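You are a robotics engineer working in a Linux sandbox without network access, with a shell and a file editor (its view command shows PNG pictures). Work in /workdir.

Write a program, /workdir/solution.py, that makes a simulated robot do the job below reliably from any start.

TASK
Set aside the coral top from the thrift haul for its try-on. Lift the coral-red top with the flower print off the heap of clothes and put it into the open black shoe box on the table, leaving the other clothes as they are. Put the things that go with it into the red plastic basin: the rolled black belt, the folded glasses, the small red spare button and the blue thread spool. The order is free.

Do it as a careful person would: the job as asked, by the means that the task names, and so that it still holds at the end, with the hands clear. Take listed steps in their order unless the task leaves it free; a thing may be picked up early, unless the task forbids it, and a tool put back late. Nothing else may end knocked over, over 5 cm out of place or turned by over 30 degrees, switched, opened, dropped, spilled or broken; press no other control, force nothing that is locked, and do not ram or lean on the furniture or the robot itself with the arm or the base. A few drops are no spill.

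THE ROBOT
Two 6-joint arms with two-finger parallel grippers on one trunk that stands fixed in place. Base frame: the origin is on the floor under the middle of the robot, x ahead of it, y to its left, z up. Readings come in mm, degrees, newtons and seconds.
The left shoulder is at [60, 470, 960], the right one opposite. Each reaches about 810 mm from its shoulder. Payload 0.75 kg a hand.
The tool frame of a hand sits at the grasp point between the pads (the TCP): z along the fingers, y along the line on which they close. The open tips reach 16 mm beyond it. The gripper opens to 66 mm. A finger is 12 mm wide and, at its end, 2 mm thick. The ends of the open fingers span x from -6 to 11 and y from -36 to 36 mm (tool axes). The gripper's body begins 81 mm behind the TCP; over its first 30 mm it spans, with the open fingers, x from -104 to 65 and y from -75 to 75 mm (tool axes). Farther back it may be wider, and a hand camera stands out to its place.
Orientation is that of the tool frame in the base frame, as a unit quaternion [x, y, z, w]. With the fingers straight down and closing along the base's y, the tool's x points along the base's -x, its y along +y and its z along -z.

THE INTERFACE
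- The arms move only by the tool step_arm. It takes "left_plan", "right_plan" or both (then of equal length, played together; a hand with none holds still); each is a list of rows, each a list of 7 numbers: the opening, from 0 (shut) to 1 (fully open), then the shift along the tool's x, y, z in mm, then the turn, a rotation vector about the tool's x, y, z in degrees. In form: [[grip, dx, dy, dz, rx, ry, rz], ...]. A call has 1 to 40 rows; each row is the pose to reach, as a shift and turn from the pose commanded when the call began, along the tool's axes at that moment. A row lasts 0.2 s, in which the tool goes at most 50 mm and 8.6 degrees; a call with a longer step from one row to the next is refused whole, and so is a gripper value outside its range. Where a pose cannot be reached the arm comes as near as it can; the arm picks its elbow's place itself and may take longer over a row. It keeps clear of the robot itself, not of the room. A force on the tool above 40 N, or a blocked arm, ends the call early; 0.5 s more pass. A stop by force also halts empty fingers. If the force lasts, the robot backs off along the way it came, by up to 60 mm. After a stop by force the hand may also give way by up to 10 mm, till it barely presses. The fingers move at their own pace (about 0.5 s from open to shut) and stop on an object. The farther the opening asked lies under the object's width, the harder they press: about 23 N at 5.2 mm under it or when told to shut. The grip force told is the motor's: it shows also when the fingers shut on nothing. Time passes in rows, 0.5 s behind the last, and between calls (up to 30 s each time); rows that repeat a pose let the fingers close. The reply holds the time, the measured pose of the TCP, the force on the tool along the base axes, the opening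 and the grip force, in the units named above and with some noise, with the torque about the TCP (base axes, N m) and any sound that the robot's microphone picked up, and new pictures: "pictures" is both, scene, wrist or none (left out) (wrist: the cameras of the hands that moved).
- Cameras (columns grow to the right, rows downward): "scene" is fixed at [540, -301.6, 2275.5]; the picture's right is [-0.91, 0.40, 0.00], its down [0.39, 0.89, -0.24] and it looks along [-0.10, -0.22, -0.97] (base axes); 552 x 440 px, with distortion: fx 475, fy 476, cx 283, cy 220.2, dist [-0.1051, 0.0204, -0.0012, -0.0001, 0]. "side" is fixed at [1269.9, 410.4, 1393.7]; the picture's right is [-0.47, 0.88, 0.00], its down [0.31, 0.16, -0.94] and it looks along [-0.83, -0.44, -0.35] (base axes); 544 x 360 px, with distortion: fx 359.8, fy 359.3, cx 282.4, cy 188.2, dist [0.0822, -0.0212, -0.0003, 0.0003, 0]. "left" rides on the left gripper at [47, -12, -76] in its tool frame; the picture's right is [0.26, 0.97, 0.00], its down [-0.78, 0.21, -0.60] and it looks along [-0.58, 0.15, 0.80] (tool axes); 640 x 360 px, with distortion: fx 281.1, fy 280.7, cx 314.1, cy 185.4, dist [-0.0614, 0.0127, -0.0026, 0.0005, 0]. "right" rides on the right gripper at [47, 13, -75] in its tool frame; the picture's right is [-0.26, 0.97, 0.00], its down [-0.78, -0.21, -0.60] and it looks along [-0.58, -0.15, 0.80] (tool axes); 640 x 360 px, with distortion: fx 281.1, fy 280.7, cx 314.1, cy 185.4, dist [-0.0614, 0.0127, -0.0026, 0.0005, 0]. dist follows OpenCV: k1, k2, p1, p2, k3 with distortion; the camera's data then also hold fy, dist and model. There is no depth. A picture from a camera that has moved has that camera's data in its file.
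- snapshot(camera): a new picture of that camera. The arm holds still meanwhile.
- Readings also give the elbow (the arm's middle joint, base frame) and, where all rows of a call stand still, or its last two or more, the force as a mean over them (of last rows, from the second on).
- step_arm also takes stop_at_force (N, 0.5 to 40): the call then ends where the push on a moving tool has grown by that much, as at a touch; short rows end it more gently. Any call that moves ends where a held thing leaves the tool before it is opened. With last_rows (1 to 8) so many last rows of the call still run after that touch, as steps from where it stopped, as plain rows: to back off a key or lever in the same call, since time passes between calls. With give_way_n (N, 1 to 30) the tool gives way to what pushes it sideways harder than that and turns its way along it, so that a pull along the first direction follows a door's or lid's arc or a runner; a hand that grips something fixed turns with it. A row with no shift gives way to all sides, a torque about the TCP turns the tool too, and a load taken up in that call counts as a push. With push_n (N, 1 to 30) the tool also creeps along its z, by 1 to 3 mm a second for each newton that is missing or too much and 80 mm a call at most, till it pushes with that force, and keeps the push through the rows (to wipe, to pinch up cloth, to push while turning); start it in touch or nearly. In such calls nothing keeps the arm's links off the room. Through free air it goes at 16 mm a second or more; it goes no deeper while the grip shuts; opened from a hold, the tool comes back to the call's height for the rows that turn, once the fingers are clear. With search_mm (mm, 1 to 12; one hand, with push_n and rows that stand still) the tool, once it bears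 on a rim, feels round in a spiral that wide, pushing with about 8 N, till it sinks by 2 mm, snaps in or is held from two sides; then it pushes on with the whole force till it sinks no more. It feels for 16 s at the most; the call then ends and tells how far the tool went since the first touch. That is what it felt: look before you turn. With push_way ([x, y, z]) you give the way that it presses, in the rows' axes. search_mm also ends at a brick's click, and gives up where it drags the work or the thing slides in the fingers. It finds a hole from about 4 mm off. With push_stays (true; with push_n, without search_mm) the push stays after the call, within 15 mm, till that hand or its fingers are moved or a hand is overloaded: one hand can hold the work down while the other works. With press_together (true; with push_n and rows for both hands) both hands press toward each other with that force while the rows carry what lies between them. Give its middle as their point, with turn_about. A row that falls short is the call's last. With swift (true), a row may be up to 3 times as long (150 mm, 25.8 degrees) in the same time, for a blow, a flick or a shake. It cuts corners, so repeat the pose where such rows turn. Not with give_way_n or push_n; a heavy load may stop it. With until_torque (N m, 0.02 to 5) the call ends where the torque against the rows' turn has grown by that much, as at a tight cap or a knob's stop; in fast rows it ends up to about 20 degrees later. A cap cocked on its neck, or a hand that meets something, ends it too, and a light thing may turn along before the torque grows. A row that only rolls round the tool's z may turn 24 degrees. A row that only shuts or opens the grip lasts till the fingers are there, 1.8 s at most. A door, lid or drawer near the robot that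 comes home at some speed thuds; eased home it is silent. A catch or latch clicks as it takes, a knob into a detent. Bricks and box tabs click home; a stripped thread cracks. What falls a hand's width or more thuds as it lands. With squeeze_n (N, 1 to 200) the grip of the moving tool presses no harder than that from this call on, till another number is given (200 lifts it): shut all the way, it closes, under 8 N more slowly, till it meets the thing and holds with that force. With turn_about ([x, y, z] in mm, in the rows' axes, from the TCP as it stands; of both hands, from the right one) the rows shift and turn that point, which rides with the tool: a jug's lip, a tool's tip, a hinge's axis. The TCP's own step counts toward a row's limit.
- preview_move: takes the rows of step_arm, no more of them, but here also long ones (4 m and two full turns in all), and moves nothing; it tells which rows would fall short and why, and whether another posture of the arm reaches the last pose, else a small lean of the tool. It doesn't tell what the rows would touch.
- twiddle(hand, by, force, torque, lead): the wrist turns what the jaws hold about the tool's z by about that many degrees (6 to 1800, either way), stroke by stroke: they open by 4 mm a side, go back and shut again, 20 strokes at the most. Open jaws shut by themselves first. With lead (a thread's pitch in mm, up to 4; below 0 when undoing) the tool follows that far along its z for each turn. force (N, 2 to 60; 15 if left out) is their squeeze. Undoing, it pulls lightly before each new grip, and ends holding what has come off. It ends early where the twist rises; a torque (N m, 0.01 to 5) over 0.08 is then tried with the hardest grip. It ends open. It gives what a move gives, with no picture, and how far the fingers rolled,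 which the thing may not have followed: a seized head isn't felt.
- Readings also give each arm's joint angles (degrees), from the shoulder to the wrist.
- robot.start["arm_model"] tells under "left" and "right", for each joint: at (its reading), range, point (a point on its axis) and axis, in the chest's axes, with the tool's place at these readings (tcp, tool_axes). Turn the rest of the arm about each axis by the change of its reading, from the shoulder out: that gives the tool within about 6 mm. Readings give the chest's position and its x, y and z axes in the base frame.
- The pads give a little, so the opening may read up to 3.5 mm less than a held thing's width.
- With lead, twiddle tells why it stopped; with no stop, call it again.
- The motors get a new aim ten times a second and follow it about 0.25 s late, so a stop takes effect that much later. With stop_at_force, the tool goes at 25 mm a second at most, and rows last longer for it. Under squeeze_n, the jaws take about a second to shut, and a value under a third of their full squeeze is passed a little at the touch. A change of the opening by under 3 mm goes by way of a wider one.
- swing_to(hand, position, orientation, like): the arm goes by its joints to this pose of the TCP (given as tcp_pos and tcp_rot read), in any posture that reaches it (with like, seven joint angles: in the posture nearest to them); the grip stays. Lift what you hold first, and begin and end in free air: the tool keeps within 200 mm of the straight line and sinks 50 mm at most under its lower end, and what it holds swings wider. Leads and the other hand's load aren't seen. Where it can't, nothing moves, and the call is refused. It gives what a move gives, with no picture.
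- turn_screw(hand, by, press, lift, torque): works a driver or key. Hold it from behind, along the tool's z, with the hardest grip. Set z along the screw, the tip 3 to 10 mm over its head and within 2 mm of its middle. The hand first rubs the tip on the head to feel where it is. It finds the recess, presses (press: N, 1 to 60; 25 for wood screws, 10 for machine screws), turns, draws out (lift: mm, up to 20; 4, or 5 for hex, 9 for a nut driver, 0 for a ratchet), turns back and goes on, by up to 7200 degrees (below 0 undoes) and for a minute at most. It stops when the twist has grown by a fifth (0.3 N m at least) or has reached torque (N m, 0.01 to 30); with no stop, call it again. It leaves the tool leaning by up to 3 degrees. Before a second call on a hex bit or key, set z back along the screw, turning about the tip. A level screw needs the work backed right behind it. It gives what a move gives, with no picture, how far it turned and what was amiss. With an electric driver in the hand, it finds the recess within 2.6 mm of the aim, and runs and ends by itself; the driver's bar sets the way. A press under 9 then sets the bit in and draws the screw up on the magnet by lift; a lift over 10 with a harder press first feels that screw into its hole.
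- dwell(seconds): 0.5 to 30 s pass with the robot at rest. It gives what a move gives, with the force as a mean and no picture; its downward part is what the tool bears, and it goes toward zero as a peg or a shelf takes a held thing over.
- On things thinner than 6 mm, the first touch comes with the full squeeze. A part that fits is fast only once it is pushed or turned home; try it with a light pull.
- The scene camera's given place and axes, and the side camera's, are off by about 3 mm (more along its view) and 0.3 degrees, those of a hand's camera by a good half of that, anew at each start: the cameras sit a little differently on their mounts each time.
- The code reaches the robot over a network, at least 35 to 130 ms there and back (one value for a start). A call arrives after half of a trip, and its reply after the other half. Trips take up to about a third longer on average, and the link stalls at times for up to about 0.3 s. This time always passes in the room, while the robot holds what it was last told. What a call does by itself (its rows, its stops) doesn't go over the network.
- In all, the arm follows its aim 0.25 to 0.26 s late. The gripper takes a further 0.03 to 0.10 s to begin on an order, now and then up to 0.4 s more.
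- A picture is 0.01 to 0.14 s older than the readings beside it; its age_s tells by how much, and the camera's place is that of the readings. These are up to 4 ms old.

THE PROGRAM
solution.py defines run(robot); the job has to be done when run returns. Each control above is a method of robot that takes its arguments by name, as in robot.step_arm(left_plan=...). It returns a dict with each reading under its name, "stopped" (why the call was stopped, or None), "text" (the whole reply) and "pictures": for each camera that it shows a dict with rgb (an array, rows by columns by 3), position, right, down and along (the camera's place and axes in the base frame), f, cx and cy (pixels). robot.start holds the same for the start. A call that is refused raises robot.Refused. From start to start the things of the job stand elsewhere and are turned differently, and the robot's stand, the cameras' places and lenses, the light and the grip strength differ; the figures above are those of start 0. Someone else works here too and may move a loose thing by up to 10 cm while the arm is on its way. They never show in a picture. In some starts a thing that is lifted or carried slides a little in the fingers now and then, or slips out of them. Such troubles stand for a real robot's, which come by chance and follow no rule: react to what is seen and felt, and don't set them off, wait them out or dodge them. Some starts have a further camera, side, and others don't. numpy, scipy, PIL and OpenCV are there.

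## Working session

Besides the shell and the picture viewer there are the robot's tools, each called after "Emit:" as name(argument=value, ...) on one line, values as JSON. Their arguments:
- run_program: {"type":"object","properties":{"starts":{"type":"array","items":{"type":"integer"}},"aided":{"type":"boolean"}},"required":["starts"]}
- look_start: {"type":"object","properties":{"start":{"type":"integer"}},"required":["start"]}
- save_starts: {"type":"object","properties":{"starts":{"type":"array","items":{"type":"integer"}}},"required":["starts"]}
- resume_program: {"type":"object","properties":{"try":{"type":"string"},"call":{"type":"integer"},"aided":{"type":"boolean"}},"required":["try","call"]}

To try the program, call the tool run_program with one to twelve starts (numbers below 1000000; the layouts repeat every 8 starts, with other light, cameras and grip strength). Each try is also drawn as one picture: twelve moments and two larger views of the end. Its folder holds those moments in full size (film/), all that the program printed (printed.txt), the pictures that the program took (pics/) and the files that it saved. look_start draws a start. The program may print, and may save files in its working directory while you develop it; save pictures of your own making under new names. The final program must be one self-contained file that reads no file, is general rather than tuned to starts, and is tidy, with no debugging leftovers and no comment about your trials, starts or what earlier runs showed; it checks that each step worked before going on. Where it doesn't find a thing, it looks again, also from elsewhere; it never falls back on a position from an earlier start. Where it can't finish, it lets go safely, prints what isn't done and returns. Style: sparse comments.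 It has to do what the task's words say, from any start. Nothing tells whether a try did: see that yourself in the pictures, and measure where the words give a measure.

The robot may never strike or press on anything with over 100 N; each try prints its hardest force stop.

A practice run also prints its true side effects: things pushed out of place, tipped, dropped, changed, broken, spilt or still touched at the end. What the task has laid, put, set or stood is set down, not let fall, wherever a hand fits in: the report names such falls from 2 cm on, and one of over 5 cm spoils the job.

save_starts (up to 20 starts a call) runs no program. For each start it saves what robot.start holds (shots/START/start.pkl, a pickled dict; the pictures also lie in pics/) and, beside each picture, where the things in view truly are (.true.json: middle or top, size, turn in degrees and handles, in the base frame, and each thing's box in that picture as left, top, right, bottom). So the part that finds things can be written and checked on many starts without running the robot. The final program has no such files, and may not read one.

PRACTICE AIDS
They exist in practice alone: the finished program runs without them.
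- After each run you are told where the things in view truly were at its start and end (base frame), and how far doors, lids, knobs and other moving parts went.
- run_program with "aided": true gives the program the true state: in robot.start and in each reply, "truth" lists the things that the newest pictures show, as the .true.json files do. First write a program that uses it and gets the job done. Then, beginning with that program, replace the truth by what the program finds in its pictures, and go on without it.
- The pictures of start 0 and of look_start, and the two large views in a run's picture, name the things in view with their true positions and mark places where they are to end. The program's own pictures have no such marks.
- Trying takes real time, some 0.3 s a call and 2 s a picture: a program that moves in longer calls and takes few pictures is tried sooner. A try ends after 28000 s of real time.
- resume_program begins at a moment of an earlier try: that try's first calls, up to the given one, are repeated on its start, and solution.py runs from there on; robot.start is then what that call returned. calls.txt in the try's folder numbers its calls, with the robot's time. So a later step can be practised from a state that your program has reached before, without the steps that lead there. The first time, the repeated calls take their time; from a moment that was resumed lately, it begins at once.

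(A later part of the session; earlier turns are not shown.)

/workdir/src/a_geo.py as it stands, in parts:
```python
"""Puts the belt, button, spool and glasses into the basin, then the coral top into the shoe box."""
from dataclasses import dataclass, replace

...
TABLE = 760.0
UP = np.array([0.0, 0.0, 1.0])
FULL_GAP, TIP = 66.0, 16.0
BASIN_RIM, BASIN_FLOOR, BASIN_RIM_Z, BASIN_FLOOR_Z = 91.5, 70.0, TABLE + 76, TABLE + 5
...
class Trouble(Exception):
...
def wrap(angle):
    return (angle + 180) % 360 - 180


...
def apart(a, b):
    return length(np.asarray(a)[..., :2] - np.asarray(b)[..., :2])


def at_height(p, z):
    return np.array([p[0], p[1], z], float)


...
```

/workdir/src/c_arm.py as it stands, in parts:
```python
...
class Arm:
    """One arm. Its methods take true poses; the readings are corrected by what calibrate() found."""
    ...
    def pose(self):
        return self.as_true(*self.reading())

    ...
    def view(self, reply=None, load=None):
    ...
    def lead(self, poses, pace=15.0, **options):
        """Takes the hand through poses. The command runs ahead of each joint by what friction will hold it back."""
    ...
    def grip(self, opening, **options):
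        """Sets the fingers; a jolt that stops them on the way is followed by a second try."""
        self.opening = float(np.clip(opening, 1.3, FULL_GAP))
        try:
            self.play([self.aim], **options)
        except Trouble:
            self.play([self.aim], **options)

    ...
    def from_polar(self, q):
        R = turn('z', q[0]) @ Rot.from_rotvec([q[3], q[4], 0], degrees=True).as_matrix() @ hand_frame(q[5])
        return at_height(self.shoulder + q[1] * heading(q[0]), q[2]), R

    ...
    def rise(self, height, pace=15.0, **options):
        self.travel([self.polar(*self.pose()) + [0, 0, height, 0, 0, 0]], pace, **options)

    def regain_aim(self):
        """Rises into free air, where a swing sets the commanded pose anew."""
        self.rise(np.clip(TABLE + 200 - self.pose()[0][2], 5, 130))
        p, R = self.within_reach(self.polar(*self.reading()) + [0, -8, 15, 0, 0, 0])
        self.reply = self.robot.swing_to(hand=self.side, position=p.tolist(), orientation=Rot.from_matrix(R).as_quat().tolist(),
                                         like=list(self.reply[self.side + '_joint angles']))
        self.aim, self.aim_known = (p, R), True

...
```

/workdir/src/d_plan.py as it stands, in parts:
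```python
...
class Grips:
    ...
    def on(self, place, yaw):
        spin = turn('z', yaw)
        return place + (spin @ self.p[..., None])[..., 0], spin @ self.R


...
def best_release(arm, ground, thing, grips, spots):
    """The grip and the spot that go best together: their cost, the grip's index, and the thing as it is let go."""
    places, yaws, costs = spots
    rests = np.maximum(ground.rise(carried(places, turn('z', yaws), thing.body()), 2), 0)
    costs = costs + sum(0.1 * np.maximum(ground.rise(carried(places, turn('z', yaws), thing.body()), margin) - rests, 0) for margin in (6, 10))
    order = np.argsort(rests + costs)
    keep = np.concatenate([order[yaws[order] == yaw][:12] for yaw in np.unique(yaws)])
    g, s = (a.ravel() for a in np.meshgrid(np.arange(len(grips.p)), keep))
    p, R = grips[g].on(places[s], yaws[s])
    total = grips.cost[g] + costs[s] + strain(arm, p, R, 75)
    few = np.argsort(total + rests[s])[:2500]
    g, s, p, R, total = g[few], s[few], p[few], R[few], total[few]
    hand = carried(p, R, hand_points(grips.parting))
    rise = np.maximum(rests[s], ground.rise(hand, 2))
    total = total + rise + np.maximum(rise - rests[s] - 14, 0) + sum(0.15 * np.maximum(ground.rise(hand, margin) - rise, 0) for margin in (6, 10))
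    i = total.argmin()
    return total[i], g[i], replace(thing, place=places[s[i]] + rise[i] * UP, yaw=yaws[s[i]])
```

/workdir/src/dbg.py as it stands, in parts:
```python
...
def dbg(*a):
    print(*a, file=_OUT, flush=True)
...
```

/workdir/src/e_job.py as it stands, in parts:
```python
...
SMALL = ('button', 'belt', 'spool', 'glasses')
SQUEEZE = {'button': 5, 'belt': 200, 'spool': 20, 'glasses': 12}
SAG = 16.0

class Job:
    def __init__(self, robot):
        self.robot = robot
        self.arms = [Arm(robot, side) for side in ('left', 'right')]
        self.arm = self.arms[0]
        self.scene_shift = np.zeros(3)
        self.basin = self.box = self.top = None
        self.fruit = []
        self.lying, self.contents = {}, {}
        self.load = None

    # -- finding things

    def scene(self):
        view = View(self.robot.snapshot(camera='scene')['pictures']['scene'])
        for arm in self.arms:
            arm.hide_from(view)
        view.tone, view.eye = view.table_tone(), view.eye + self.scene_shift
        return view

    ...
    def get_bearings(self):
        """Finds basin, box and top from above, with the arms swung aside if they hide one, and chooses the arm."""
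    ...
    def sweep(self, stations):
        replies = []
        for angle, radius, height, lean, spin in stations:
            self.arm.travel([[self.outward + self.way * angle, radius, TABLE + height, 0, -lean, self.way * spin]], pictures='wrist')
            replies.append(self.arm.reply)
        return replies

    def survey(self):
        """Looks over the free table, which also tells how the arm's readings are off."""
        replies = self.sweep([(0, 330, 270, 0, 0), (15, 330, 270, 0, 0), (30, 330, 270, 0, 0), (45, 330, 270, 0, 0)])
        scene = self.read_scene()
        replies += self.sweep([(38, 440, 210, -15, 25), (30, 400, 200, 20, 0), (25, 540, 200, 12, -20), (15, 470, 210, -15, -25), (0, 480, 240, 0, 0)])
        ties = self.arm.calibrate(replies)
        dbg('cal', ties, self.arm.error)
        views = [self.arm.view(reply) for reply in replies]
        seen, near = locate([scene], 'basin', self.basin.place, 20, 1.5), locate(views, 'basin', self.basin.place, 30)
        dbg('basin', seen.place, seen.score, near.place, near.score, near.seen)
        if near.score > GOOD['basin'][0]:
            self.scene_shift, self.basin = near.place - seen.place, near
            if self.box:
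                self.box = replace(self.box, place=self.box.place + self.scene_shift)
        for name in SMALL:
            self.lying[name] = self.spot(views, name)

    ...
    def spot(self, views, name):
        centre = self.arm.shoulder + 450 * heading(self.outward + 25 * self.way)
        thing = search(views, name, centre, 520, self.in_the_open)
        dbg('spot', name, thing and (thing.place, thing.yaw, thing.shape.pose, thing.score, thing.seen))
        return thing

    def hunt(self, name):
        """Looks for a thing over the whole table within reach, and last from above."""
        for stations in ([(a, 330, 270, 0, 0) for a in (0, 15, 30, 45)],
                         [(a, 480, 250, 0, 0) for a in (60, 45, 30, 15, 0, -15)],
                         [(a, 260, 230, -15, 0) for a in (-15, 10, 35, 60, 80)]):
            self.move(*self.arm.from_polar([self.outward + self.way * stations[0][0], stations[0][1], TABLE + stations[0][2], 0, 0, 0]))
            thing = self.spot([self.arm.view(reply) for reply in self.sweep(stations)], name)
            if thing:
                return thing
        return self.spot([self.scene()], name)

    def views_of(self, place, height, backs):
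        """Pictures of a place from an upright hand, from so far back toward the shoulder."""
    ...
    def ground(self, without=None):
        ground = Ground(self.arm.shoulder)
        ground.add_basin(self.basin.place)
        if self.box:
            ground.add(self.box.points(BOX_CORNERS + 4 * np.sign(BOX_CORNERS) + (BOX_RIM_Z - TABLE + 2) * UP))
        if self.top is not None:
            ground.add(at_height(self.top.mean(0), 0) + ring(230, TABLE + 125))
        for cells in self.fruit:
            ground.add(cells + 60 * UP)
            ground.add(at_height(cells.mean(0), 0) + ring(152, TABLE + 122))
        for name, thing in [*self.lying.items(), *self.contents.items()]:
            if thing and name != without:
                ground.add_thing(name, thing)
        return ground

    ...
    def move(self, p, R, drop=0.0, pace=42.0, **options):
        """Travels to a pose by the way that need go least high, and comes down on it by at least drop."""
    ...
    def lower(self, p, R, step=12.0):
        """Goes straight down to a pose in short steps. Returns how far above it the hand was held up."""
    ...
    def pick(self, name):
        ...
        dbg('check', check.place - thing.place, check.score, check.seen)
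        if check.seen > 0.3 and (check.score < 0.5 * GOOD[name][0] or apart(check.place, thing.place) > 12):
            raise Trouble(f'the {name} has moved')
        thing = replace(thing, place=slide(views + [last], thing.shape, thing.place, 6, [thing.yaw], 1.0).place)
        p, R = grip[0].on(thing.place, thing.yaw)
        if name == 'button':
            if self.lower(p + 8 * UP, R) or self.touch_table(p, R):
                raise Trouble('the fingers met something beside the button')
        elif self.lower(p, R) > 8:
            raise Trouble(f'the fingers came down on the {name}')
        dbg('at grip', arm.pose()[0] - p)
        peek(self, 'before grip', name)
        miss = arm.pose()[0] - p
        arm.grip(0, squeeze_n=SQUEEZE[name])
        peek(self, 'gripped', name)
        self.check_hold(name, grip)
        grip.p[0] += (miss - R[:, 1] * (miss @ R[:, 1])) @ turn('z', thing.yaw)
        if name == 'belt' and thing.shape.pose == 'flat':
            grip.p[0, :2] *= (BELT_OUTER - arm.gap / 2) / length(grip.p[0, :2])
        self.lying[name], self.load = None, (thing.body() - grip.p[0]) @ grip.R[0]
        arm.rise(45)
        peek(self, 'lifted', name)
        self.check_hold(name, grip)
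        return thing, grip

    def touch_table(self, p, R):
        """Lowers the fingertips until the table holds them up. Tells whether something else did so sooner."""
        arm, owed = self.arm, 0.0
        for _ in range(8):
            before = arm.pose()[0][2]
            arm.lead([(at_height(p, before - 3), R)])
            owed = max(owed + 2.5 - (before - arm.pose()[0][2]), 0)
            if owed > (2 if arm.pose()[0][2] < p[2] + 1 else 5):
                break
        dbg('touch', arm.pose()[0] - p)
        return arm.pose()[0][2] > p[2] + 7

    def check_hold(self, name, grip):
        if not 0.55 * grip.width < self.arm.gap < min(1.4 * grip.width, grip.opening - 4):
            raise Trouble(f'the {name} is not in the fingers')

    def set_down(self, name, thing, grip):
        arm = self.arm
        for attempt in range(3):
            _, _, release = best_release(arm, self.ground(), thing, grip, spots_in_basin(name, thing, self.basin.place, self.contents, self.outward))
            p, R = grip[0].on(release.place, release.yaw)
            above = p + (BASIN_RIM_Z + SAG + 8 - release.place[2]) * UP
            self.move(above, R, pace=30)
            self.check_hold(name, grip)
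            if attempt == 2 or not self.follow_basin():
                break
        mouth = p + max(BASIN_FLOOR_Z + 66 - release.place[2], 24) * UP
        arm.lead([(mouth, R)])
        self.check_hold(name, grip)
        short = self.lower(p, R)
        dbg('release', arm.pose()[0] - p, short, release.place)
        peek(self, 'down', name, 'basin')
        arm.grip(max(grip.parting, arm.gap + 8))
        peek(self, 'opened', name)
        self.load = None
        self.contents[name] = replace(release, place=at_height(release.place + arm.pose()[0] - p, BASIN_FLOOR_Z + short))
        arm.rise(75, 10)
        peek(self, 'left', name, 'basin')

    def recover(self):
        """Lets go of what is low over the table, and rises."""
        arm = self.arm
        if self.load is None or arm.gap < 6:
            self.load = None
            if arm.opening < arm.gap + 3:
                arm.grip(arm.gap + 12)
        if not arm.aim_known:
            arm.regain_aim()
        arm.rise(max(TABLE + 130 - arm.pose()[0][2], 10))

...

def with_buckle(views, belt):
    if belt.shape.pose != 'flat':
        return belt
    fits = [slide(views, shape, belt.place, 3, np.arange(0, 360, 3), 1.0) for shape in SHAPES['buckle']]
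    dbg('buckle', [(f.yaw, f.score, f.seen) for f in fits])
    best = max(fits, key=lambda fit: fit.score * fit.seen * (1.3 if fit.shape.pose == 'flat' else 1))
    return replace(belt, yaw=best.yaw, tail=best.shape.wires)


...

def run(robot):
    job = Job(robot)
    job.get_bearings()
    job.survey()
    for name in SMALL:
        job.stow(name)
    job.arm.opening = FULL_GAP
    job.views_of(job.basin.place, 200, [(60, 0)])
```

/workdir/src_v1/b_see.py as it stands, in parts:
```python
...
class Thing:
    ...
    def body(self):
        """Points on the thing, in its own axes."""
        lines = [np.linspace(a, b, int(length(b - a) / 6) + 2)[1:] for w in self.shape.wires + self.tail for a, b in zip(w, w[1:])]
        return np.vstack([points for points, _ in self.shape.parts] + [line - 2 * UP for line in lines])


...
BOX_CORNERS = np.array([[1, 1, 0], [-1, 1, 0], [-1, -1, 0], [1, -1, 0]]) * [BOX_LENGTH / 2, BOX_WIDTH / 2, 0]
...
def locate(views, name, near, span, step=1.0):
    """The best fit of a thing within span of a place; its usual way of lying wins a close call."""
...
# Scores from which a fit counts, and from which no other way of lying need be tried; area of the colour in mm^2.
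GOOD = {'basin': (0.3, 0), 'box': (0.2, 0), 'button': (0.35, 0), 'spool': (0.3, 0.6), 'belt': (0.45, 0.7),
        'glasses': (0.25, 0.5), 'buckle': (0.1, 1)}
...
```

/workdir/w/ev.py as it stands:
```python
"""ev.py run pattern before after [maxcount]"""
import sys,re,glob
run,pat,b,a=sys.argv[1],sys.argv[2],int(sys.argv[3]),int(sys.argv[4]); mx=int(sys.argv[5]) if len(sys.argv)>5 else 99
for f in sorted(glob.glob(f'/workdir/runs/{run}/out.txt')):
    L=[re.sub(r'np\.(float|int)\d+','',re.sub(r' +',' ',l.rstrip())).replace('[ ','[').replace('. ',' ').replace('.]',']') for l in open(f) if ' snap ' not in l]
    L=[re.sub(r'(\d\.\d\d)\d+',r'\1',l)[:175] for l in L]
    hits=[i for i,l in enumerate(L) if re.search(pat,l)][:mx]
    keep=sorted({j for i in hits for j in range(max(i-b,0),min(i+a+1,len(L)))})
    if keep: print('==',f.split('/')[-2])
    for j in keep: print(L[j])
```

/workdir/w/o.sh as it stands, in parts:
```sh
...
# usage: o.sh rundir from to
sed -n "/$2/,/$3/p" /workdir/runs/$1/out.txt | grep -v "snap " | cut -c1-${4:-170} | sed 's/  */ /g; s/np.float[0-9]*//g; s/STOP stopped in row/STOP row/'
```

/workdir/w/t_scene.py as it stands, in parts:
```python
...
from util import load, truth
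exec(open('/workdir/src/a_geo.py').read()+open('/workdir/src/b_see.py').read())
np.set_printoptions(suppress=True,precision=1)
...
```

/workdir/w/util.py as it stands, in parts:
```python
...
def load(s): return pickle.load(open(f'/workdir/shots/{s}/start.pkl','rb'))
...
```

```bash
cd /workdir && cp -r src src_v2 && python3 - <<'E'
import re
p='src/e_job.py'; s=open(p).read()

s=s.replace("SQUEEZE = {'button': 5,","SQUEEZE = {'button': 7,")
s=s.replace('''        elif self.lower(p, R) > 8:''','''        elif self.lower(p, R) > (11 if name == 'belt' else 8):''')
s=s.replace('''        miss = arm.pose()[0] - p
        arm.grip(0, squeeze_n=SQUEEZE[name])
''','''        miss = arm.pose()[0] - p
        if name == 'button':
            arm.grip(grip.width - 0.7, squeeze_n=200)
        arm.grip(0, squeeze_n=SQUEEZE[name])
''')
a=s.index('    def touch_table'); b=s.index('    def set_down')
s=s[:a]+'''    def touch_table(self, p, R):
        """Lowers the fingertips until they just meet the table. Tells whether something else stopped them sooner."""
        arm, gap, stalls = self.arm, self.arm.gap, 0
        for _ in range(9):
            before = arm.pose()[0][2]
            arm.lead([(at_height(p, before - 2.5), R)])
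            height = arm.pose()[0][2] - p[2]
            stalls = stalls + 1 if before - p[2] - height < 0.8 else 0
            if stalls > (0 if height < 1 else 1 if height < 4 else 2) or (height < 4 and abs(arm.gap - gap) > 0.35):
                break
        dbg('touch', arm.pose()[0] - p)
        return height > 7

    def check_hold(self, name, grip):
        if not 0.55 * grip.width < self.arm.gap < min(1.2 * grip.width + 1, grip.opening - 4):
            raise Trouble(f'the {name} is not in the fingers')

'''+s[b:]
s=s.replace("BOX_CORNERS + 4 * np.sign(BOX_CORNERS)","BOX_CORNERS + 6 * np.sign(BOX_CORNERS)")
open(p,'w').write(s)
E
grep -h 'PEEK gripped' -B2 runs/015_start*/out.txt runs/014*/out.txt | grep -v snap | grep -v '^--' | sed 's/miss=.*g=/g=/' | cut -c1-110; grep -h '^spot' runs/015*/out.txt | sed 's/np.float[0-9]*//g' | cut -c1-120
```

```text
  #24 n1 t73 p=656,-652,779 g=27.8/3  
   PEEK gripped button:[659, -653, 762] y99.0 t0 z[760.0, 764.0]
  #46 n1 t108 p=657,-652,779 g=20.9/4  
   PEEK gripped button:[659, -655, 762] y92.0 t3 z[760.0, 765.0]
  #75 n1 t148 p=612,-388,795 g=33.4/23  
   PEEK gripped belt:[617, -371, 779] y-35.0 t1 z[759.0, 799.0]
  #115 n1 t202 p=677,-582,799 g=23.5/18  
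   PEEK gripped spool:[674, -581, 782] y-72.0 t0 z[760.0, 803.0]
  #145 n1 t245 p=543,-520,784 g=44.9/10  
   PEEK gripped glasses:[541, -523, 781] y-128.0 t0 z[760.0, 801.0]
  #26 n1 t61 p=536,592,776 g=30.2/4  
   PEEK gripped button:[540, 591, 762] y20.0 t0 z[760.0, 764.0]
  #48 n1 t103 p=515,691,775 g=20.9/6  
   PEEK gripped button:[519, 690, 762] y24.0 t1 z[760.0, 764.0]
  #78 n1 t140 p=412,731,795 g=33.8/33  
   PEEK gripped belt:[417, 766, 779] y35.0 t1 z[759.0, 799.0]
  #107 n1 t176 p=603,818,797 g=24.5/19  
   PEEK gripped spool:[611, 818, 782] y62.0 t1 z[760.0, 803.0]
  #136 n1 t216 p=374,610,785 g=45.0/10  
   PEEK gripped glasses:[372, 610, 781] y-67.0 t1 z[760.0, 802.0]
  #27 n1 t80 p=525,-617,780 g=34.4/4  
   PEEK gripped button:[523, -615, 762] y-93.0 t0 z[760.0, 764.0]
  #43 n1 t114 p=524,-616,780 g=28.9/3  
   PEEK gripped button:[523, -615, 762] y-93.0 t0 z[760.0, 764.0]
  #65 n1 t157 p=525,-615,780 g=31.1/4  
   PEEK gripped button:[523, -615, 762] y-93.0 t0 z[760.0, 764.0]
  #85 n1 t195 p=585,-424,796 g=31.4/33  
   PEEK gripped belt:[593, -456, 779] y-131.0 t1 z[759.0, 799.0]
  #116 n1 t240 p=647,-569,798 g=23.3/18  
   PEEK gripped spool:[640, -567, 781] y60.0 t0 z[760.0, 803.0]
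  #146 n1 t283 p=468,-457,785 g=45.1/10  
   PEEK gripped glasses:[463, -460, 781] y-148.0 t1 z[760.0, 802.0]
  #25 n1 t75 p=663,-634,781 g=23.4/3  
   PEEK gripped button:[658, -637, 762] y33.0 t0 z[760.0, 764.0]
  #64 n1 t136 p=593,-420,796 g=32.1/33  
   PEEK gripped belt:[584, -438, 779] y-24.0 t1 z[759.0, 799.0]
  #92 n1 t171 p=671,-517,797 g=22.8/20  
   PEEK gripped spool:[664, -519, 781] y166.0 t0 z[760.0, 803.0]
  #127 n1 t228 p=470,-533,791 g=51.0/10  
   PEEK gripped glasses:[461, -529, 781] y136.0 t0 z[760.0, 801.0]
  #26 n1 t60 p=658,-652,779 g=1.6/2  
   PEEK gripped button:[670, -695, 762] y107.0 t0 z[760.0, 764.0]
  #106 n1 t174 p=598,-389,794 g=34.0/24  
   PEEK gripped belt:[617, -373, 779] y-40.0 t1 z[759.0, 799.0]
  #144 n1 t218 p=675,-583,797 g=23.2/18  
   PEEK gripped spool:[674, -582, 782] y-72.0 t0 z[760.0, 803.0]
  #172 n1 t253 p=542,-520,784 g=45.3/11  
   PEEK gripped glasses:[540, -522, 781] y-128.0 t0 z[760.0, 801.0]
  #68 n1 t120 p=420,736,797 g=35.3/32  
   PEEK gripped belt:[423, 770, 779] y33.0 t1 z[759.0, 798.0]
  #97 n1 t151 p=618,817,797 g=22.0/18  
   PEEK gripped spool:[617, 816, 782] y64.0 t0 z[760.0, 803.0]
  #139 n1 t214 p=372,600,785 g=47.5/9  
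   PEEK gripped glasses:[373, 611, 781] y-67.0 t0 z[760.0, 801.0]
spot button (array([ 658. , -653.6,  760. ]), 0, 'flat', (0.50147265), (4.617189))
spot belt (array([ 604.1, -360.8,  760. ]), 0, 'flat', (0.75326526), (3.4441543))
spot spool (array([ 672.9, -584.4,  760. ]), 0, 'flat', (0.45785418), (3.75574))
spot glasses (array([ 541.1, -522.9,  760. ]), (232.5), 'flat', (0.4310644), (4.872406))
spot button (array([ 657.4, -653.5,  760. ]), 0, 'flat', (0.4794125), (2.0053627))
spot button (array([536.6, 590.8, 760. ]), 0, 'flat', (0.6822796), (2.5155103))
spot belt (array([399.5, 757.1, 760. ]), 0, 'flat', (0.67934376), (5.647626))
spot spool (array([604.7, 818.5, 760. ]), 0, 'flat', (0.35337585), (4.2164145))
spot glasses (array([372.8, 608.9, 760. ]), (294.0), 'flat', (0.6114168), (2.8911939))
spot button (array([ 525.6, -615.8,  760. ]), 0, 'flat', (0.64922565), (6.940263))
spot belt (array([ 681.5, -402.9,  760. ]), 0, 'flat', (0.6406551), (4.433317))
spot spool (array([ 644. , -568.2,  760. ]), 0, 'flat', (0.37405193), (5.081582))
spot glasses (array([ 464.6, -458.4,  760. ]), (211.5), 'flat', (0.5951206), (4.4614296))
spot button (array([ 524.4, -615.1,  760. ]), 0, 'flat', (0.6040593), (2.1722767))
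spot button (array([ 661.7, -634.3,  760. ]), 0, 'flat', (0.48538718), (4.6520863))
spot belt (array([ 568.4, -427.5,  760. ]), 0, 'flat', (0.7458563), (4.470929))
spot spool (array([ 669.1, -518.3,  760. ]), 0, 'flat', (0.3837047), (4.991872))
spot glasses (array([ 466.2, -530.3,  760. ]), (136.5), 'flat', (0.44626963), (5.5762763))
spot glasses (array([ 460.9, -534.5,  760. ]), (136.5), 'flat', (0.41033953), (3.6482272))
spot glasses (array([ 461.4, -534.2,  760. ]), (136.5), 'flat', (0.4109129), (3.6707659))
spot glasses (array([ 460.7, -534. ,  760. ]), (136.5), 'flat', (0.4093063), (3.6459744))
spot glasses (array([ 461.3, -534.3,  760. ]), (136.5), 'flat', (0.41293973), (3.6592066))
spot glasses (array([ 461.5, -534.5,  760. ]), (136.5), 'flat', (0.41225845), (3.6536527))
spot glasses (array([ 461.2, -534.3,  760. ]), (136.5), 'flat', (0.4088583), (3.6530662))
spot glasses (array([ 460.9, -534.6,  760. ]), (136.5), 'flat', (0.396541), (3.6423752))
spot glasses (array([ 461.2, -534.4,  760. ]), (136.5), 'flat', (0.42118606), (3.650344))
```

```bash
cd /workdir && cat w/util.py; cat > w/replay.py <<'E'
"""Helpers: rebuild arm and views from a run's log."""
import pickle,sys,numpy as np,importlib.util
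src=''.join(open(f'/workdir/src/{f}').read() for f in ('a_geo.py','b_see.py','c_arm.py','d_plan.py','e_job.py'))
def dbg(*a): pass
def peek(*a): pass
exec(src)
np.set_printoptions(suppress=True,precision=1,linewidth=200)
class Fake:
    def __init__(s,start): s.start=start
def load_run(name):
    log=pickle.load(open(f'/workdir/runs/{name}/log.pkl','rb')); cal=pickle.load(open(f'/workdir/runs/{name}/cal.pkl','rb'))
    side=[k for k in cal if cal[k][1] is not None][0]
    arm=Arm(Fake(log[0][2]),side); arm.error,arm.tone=cal[side]
    return log,arm
def true_of(reply,word):
    return next((t for t in reply.get('truth',[]) if word in t['name']),None)
def wrist_calls(log,arm):
    return [i for i,(n,k,r) in enumerate(log) if n=='step_arm' and k.get('pictures') in('wrist','both')]
E
cat > w/t_box2.py <<'E'
import sys; sys.path.insert(0,'/workdir/w')
from replay import *
for run in ['015_start0','015_start3','015_start5','015_start7','014_start0','014_start3']:
    log,arm=load_run(run); t=true_of(log[0][2],'shoe box'); tb=true_of(log[0][2],'basin')
    views=[arm.view(log[i][2]) for i in wrist_calls(log,arm)[:9]]
    c=np.array(t['centre']); 
    b=locate(views,'basin',np.array(tb['centre']),30)
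    f=locate(views,'box',c+[5,5,0],25,1.5)
    print(run,'basin err',(b.place-tb['centre'])[:2],'box err',(f.place-c)[:2],round(wrap(2*(f.yaw-t['yaw']))/2,1),round(f.score,2),round(f.seen,1))
E
python3 w/t_box2.py
```

```text
import pickle, json, glob, numpy as np, cv2
def load(s): return pickle.load(open(f'/workdir/shots/{s}/start.pkl','rb'))
def truth(s):
    T={}
    for f in sorted(glob.glob(f'/workdir/shots/{s}/pics/*.true.json')):
        for t in json.load(open(f))['things']: T.setdefault(t['name'],t)
    return T
def project(p,P):
    P=np.asarray(P,float); d=P-p['position']
    x=d@p['right']/(d@p['along']); y=d@p['down']/(d@p['along'])
    k1,k2,p1,p2,k3=p['dist']; r2=x*x+y*y; k=1+k1*r2+k2*r2*r2+k3*r2**3
    xd=x*k+2*p1*x*y+p2*(r2+2*x*x); yd=y*k+p1*(r2+2*y*y)+2*p2*x*y
    return np.stack([p['f']*xd+p['cx'],p['fy']*yd+p['cy']],-1)
def ortho(p,z,x0,x1,y0,y1,res):
    xs=np.arange(x1,x0,-res); ys=np.arange(y1,y0,-res)
    X,Y=np.meshgrid(xs,ys,indexing='ij')
    uv=project(p,np.stack([X,Y,np.full_like(X,z,dtype=float)],-1)).astype(np.float32)
    return cv2.remap(p['rgb'],uv[...,0],uv[...,1],cv2.INTER_CUBIC)
015_start0 basin err [-3.3  0.8] box err [0.6 0.6] -0.5 0.37 4.6
015_start3 basin err [-5.8 -1.2] box err [-4.7 -0.1] 1.0 0.54 0.8
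015_start5 basin err [ 0.7 -0.3] box err [ 3.4 -1.6] 1.0 0.5 4.8
015_start7 basin err [ 6.7 -0.1] box err [ 9.6 -6.3] 2.5 0.45 4.4
014_start0 basin err [-4.  -0.8] box err [-0.3  0. ] -0.5 0.38 4.6
014_start3 basin err [12.3 -3.9] box err [ 6.3 -2.2] 1.0 0.54 0.8
```

```bash
cd /workdir && grep -h 'STOP' runs/01[1-5]*/out.txt | sed 's/miss=.*g=/g=/' | cut -c1-330 | head -12; python3 w/ev.py '015_start7' 'choose glasses' 2 16 1
```

```text
  #25 n1 t49 p=540,587,777 g=20.2/33  STOP stopped in row 1 (left hand): the force on the tool passed its limit at 40 N (the readings are from after the stop); the commanded pose is now the measured one
  #39 n1 t68 p=537,585,776 g=20.2/33  STOP stopped in row 1 (left hand): the force on the tool passed its limit at 40 N (the readings are from after the stop); the commanded pose is now the measured one
  #57 n1 t90 p=536,581,777 g=20.2/33  STOP stopped in row 1 (left hand): the force on the tool passed its limit at 40 N (the readings are from after the stop); the commanded pose is now the measured one
  #23 n1 t52 p=539,589,787 g=41.4/0  STOP stopped in row 1 (left hand): the force on the tool passed its limit at 40 N (the readings are from after the stop); the commanded pose is now the measured one
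  #129 n6 t230 p=471,-533,818 g=35.7/0  STOP stopped in row 5 (right hand): the held thing left the tool; the commanded pose is now the measured one
== 015_start7
 #119 n11 t216 p=437,-548,914 miss=-0.8,-1.7,0.2 lag=0,-1,4 F=-1,1,5 g=65.7/0
inspect glasses [466.4 -530.1 760 ] 136.5 flat 0.50 1.94
choose glasses pick 9.42 [-8.5 414.2 791.4 -12 14.3 -34.3] total 48.69 release [-9.1 -20.2 43 ] [-29.6 590.5 834.4 -18.1 -4.7 30.4]
 #120 n16 t220 p=470,-531,841 miss=0.3,0.2,0.1 lag=1,0,3 F=1,-0,6 g=65.7/0
check [-2.3 -2.3 0 ] 0.65 0.79
 #121 n3 t221 p=469,-531,830 miss=-0.2,1.2,-1.0 lag=1,2,2 F=-7,-0,4 g=65.7/0
 #122 n3 t222 p=471,-532,823 miss=1.9,0.5,2.1 lag=3,2,4 F=1,0,6 g=65.7/0
 #123 n3 t223 p=468,-532,813 miss=-1.3,0.0,1.1 lag=2,2,5 F=2,2,5 g=65.7/0
 #124 n3 t225 p=466,-532,801 miss=-3.3,-0.4,-1.4 lag=-1,2,3 F=-10,2,5 g=65.7/0
 #125 n3 t226 p=470,-533,791 miss=0.5,-0.9,-0.6 lag=-1,1,3 F=-6,-0,5 g=65.7/0
at grip [0.5 -0.9 -0.6]
 PEEK before grip glasses:[460, -530, 781] y136.0 t0 z[760.0, 801.0]
 #127 n1 t228 p=470,-533,791 miss= lag=-1,1,2 F=-6,1,5 g=51.0/10
 PEEK gripped glasses:[461, -529, 781] y136.0 t0 z[760.0, 801.0]
 #129 n6 t230 p=471,-533,818 miss=0.5,-0.5,-17.6 lag=-3,1,-31 F=-5,1,6 g=35.7/0 STOP stopped in row 5 (right hand): the held thing left the tool; the commanded pose is now the
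glasses: stopped in row 5 (right hand): the held thing left the tool; the commanded pose is now the measured one
 #130 n8 t232 p=468,-534,886 miss=-2.2,-0.1,-3.7 lag=-5,0,-18 F=0,-1,-8 g=2.1/0
 #131 n15 t236 p=349,-626,1028 miss=-1.2,1.4,-2.5 lag=1,1,-9 F=13,-5,3 g=65.7/0
 #132 n5 t238 p=349,-627,1027 miss=-1.3,0.6,-2.6 lag=-2,2,-3 F=-6,4,-4 g=65.7/0
```

```bash
cd /workdir && python3 - <<'E'
p='src/e_job.py'; s=open(p).read()
s=s.replace('''        self.load = None

    # -- finding''','''        self.held = self.load = None

    # -- finding''')
s=s.replace('''            if self.box:
                self.box = replace(self.box, place=self.box.place + self.scene_shift)
''','''            scene.eye = scene.eye + self.scene_shift
        if self.box:
            self.box = locate([scene, *views], 'box', self.box.place + self.scene_shift, 20, 1.5)
            dbg('box', self.box.place, self.box.yaw, self.box.score)
''')
s=s.replace('''        self.lying[name], self.load = None, (thing.body() - grip.p[0]) @ grip.R[0]
        arm.rise(45)
        peek(self, 'lifted', name)
        self.check_hold(name, grip)
        return thing, grip
''','''        self.held, self.load = (thing, grip), (thing.body() - grip.p[0]) @ grip.R[0]
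        arm.rise(45)
        peek(self, 'lifted', name)
        self.check_hold(name)
''')
s=s.replace('''        peek(self, 'gripped', name)
        self.check_hold(name, grip)
''','''        peek(self, 'gripped', name)
        self.check_hold(name, 0.55 * grip.width, min(1.2 * grip.width + 2, grip.opening - 4))
''')
s=s.replace('''    def check_hold(self, name, grip):
        if not 0.55 * grip.width < self.arm.gap < min(1.2 * grip.width + 1, grip.opening - 4):
''','''    def check_hold(self, name, least=SHUT, most=FULL_GAP):
        if not least < self.arm.gap < most:
''')
s=s.replace("SAG = 16.0","SAG, SHUT = 16.0, 2.8")
s=s.replace('''    def set_down(self, name, thing, grip):
        arm = self.arm
''','''    def set_down(self, name):
        arm, (thing, grip) = self.arm, self.held
''')
s=s.replace("self.check_hold(name, grip)","self.check_hold(name)")
s=s.replace('''        peek(self, 'opened', name)
        self.load = None
''','''        peek(self, 'opened', name)
        self.held = self.load = self.lying[name] = None
''')
a=s.index('    def recover'); b=s.index('def with_buckle')
s=s[:a]+'''    def recover(self, name):
        """After a mishap: notes what has left the fingers, frees them, and rises."""
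        arm = self.arm
        if self.held and (arm.gap < SHUT or 'left the tool' in arm.reply['text']):
            place = at_height(arm.pose()[0] + arm.pose()[1] @ self.load.mean(0), TABLE)
            self.lying[name] = replace(self.held[0], place=place)
            if apart(place, self.basin.place) < BASIN_RIM - 15:
                self.contents[name], self.lying[name] = replace(self.held[0], place=at_height(place, BASIN_FLOOR_Z)), None
            self.held = self.load = None
        if not self.held and arm.opening < arm.gap + 3:
            arm.grip(max(arm.gap + 12, 30))
        if not arm.aim_known:
            arm.regain_aim()
        arm.rise(max(TABLE + 130 - arm.pose()[0][2], 10))

    def attempt(self, name, step):
        """Runs a step, and tells whether it went through."""
        try:
            step(name)
            return True
        except (Trouble, self.robot.Refused) as trouble:
            print(f'{name}: {trouble}')
            dbg(f'{name}: {trouble}')
        for _ in range(3):
            with suppress(Trouble, self.robot.Refused):
                self.recover(name)
                break
        return False

    def stow(self, name):
        self.arm.opening = FULL_GAP
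        self.attempt(name, self.pick)
        for step in (self.set_down, self.set_down, self.set_down, self.put_back):
            if self.held:
                self.attempt(name, step)

    def put_back(self, name):
        thing, grip = self.held
        p, R = grip[0].on(thing.place, thing.yaw)
        self.lying[name] = None
        with suppress(Trouble):
            self.move(p + 50 * UP, R)
            self.lower(p, R)
        self.held = self.load = None
        self.arm.grip(grip.opening)
        self.arm.rise(75, 10)

    def check_table(self):
        """Looks over the table once more; what still lies there is not in the basin."""
        self.arm.opening = FULL_GAP
        views = self.look_over([(a, 380, 270, 0, 0) for a in (0, 15, 30, 45)])
        for name in SMALL:
            self.lying[name] = self.spot(views, name)
            if self.lying[name]:
                self.contents.pop(name, None)


'''+s[b:]
s=s.replace('''            self.move(*self.arm.from_polar([self.outward + self.way * stations[0][0], stations[0][1], TABLE + stations[0][2], 0, 0, 0]))
            thing = self.spot([self.arm.view(reply) for reply in self.sweep(stations)], name)
''','''            thing = self.spot(self.look_over(stations), name)
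''')
s=s.replace('''    def survey(self):''','''    def look_over(self, stations):
        angle, radius, height = stations[0][:3]
        self.move(*self.arm.from_polar([self.outward + self.way * angle, radius, TABLE + height, 0, 0, 0]))
        return [self.arm.view(reply) for reply in self.sweep(stations)]

    def survey(self):''')
a=s.index('def run(robot)')
s=s[:a]+'''def run(robot):
    job = Job(robot)
    job.get_bearings()
    job.survey()
    for _ in range(2):
        for name in SMALL:
            for _ in range(2):
                if name not in job.contents:
                    job.stow(name)
        job.check_table()
        if len(job.contents) == len(SMALL):
            break
    job.views_of(job.basin.place, 200, [(60, 0)])
    job.views_of(job.top.mean(0), 290, [(250, 90), (250, -70), (170, 10)])
    job.scene()
'''
open(p,'w').write(s)
p='src/a_geo.py'; s=open(p).read()
s=s.replace("from dataclasses import","from contextlib import suppress\nfrom dataclasses import")
open(p,'w').write(s)
p='src/b_see.py'; s=open(p).read()
s=s.replace("'spool': (0.3, 0.6)","'spool': (0.22, 0.6)")
open(p,'w').write(s)
p='src/d_plan.py'; s=open(p).read()
s=s.replace("sum(0.15 * np.maximum(ground.rise(hand, margin) - rise, 0) for margin in (6, 10))","sum(0.15 * np.maximum(ground.rise(hand, margin) - rise, 0) for margin in (6, 10, 14))")
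open(p,'w').write(s)
E
./build.sh a_geo.py b_see.py c_arm.py d_plan.py e_job.py dbg.py
```

```text
built
```

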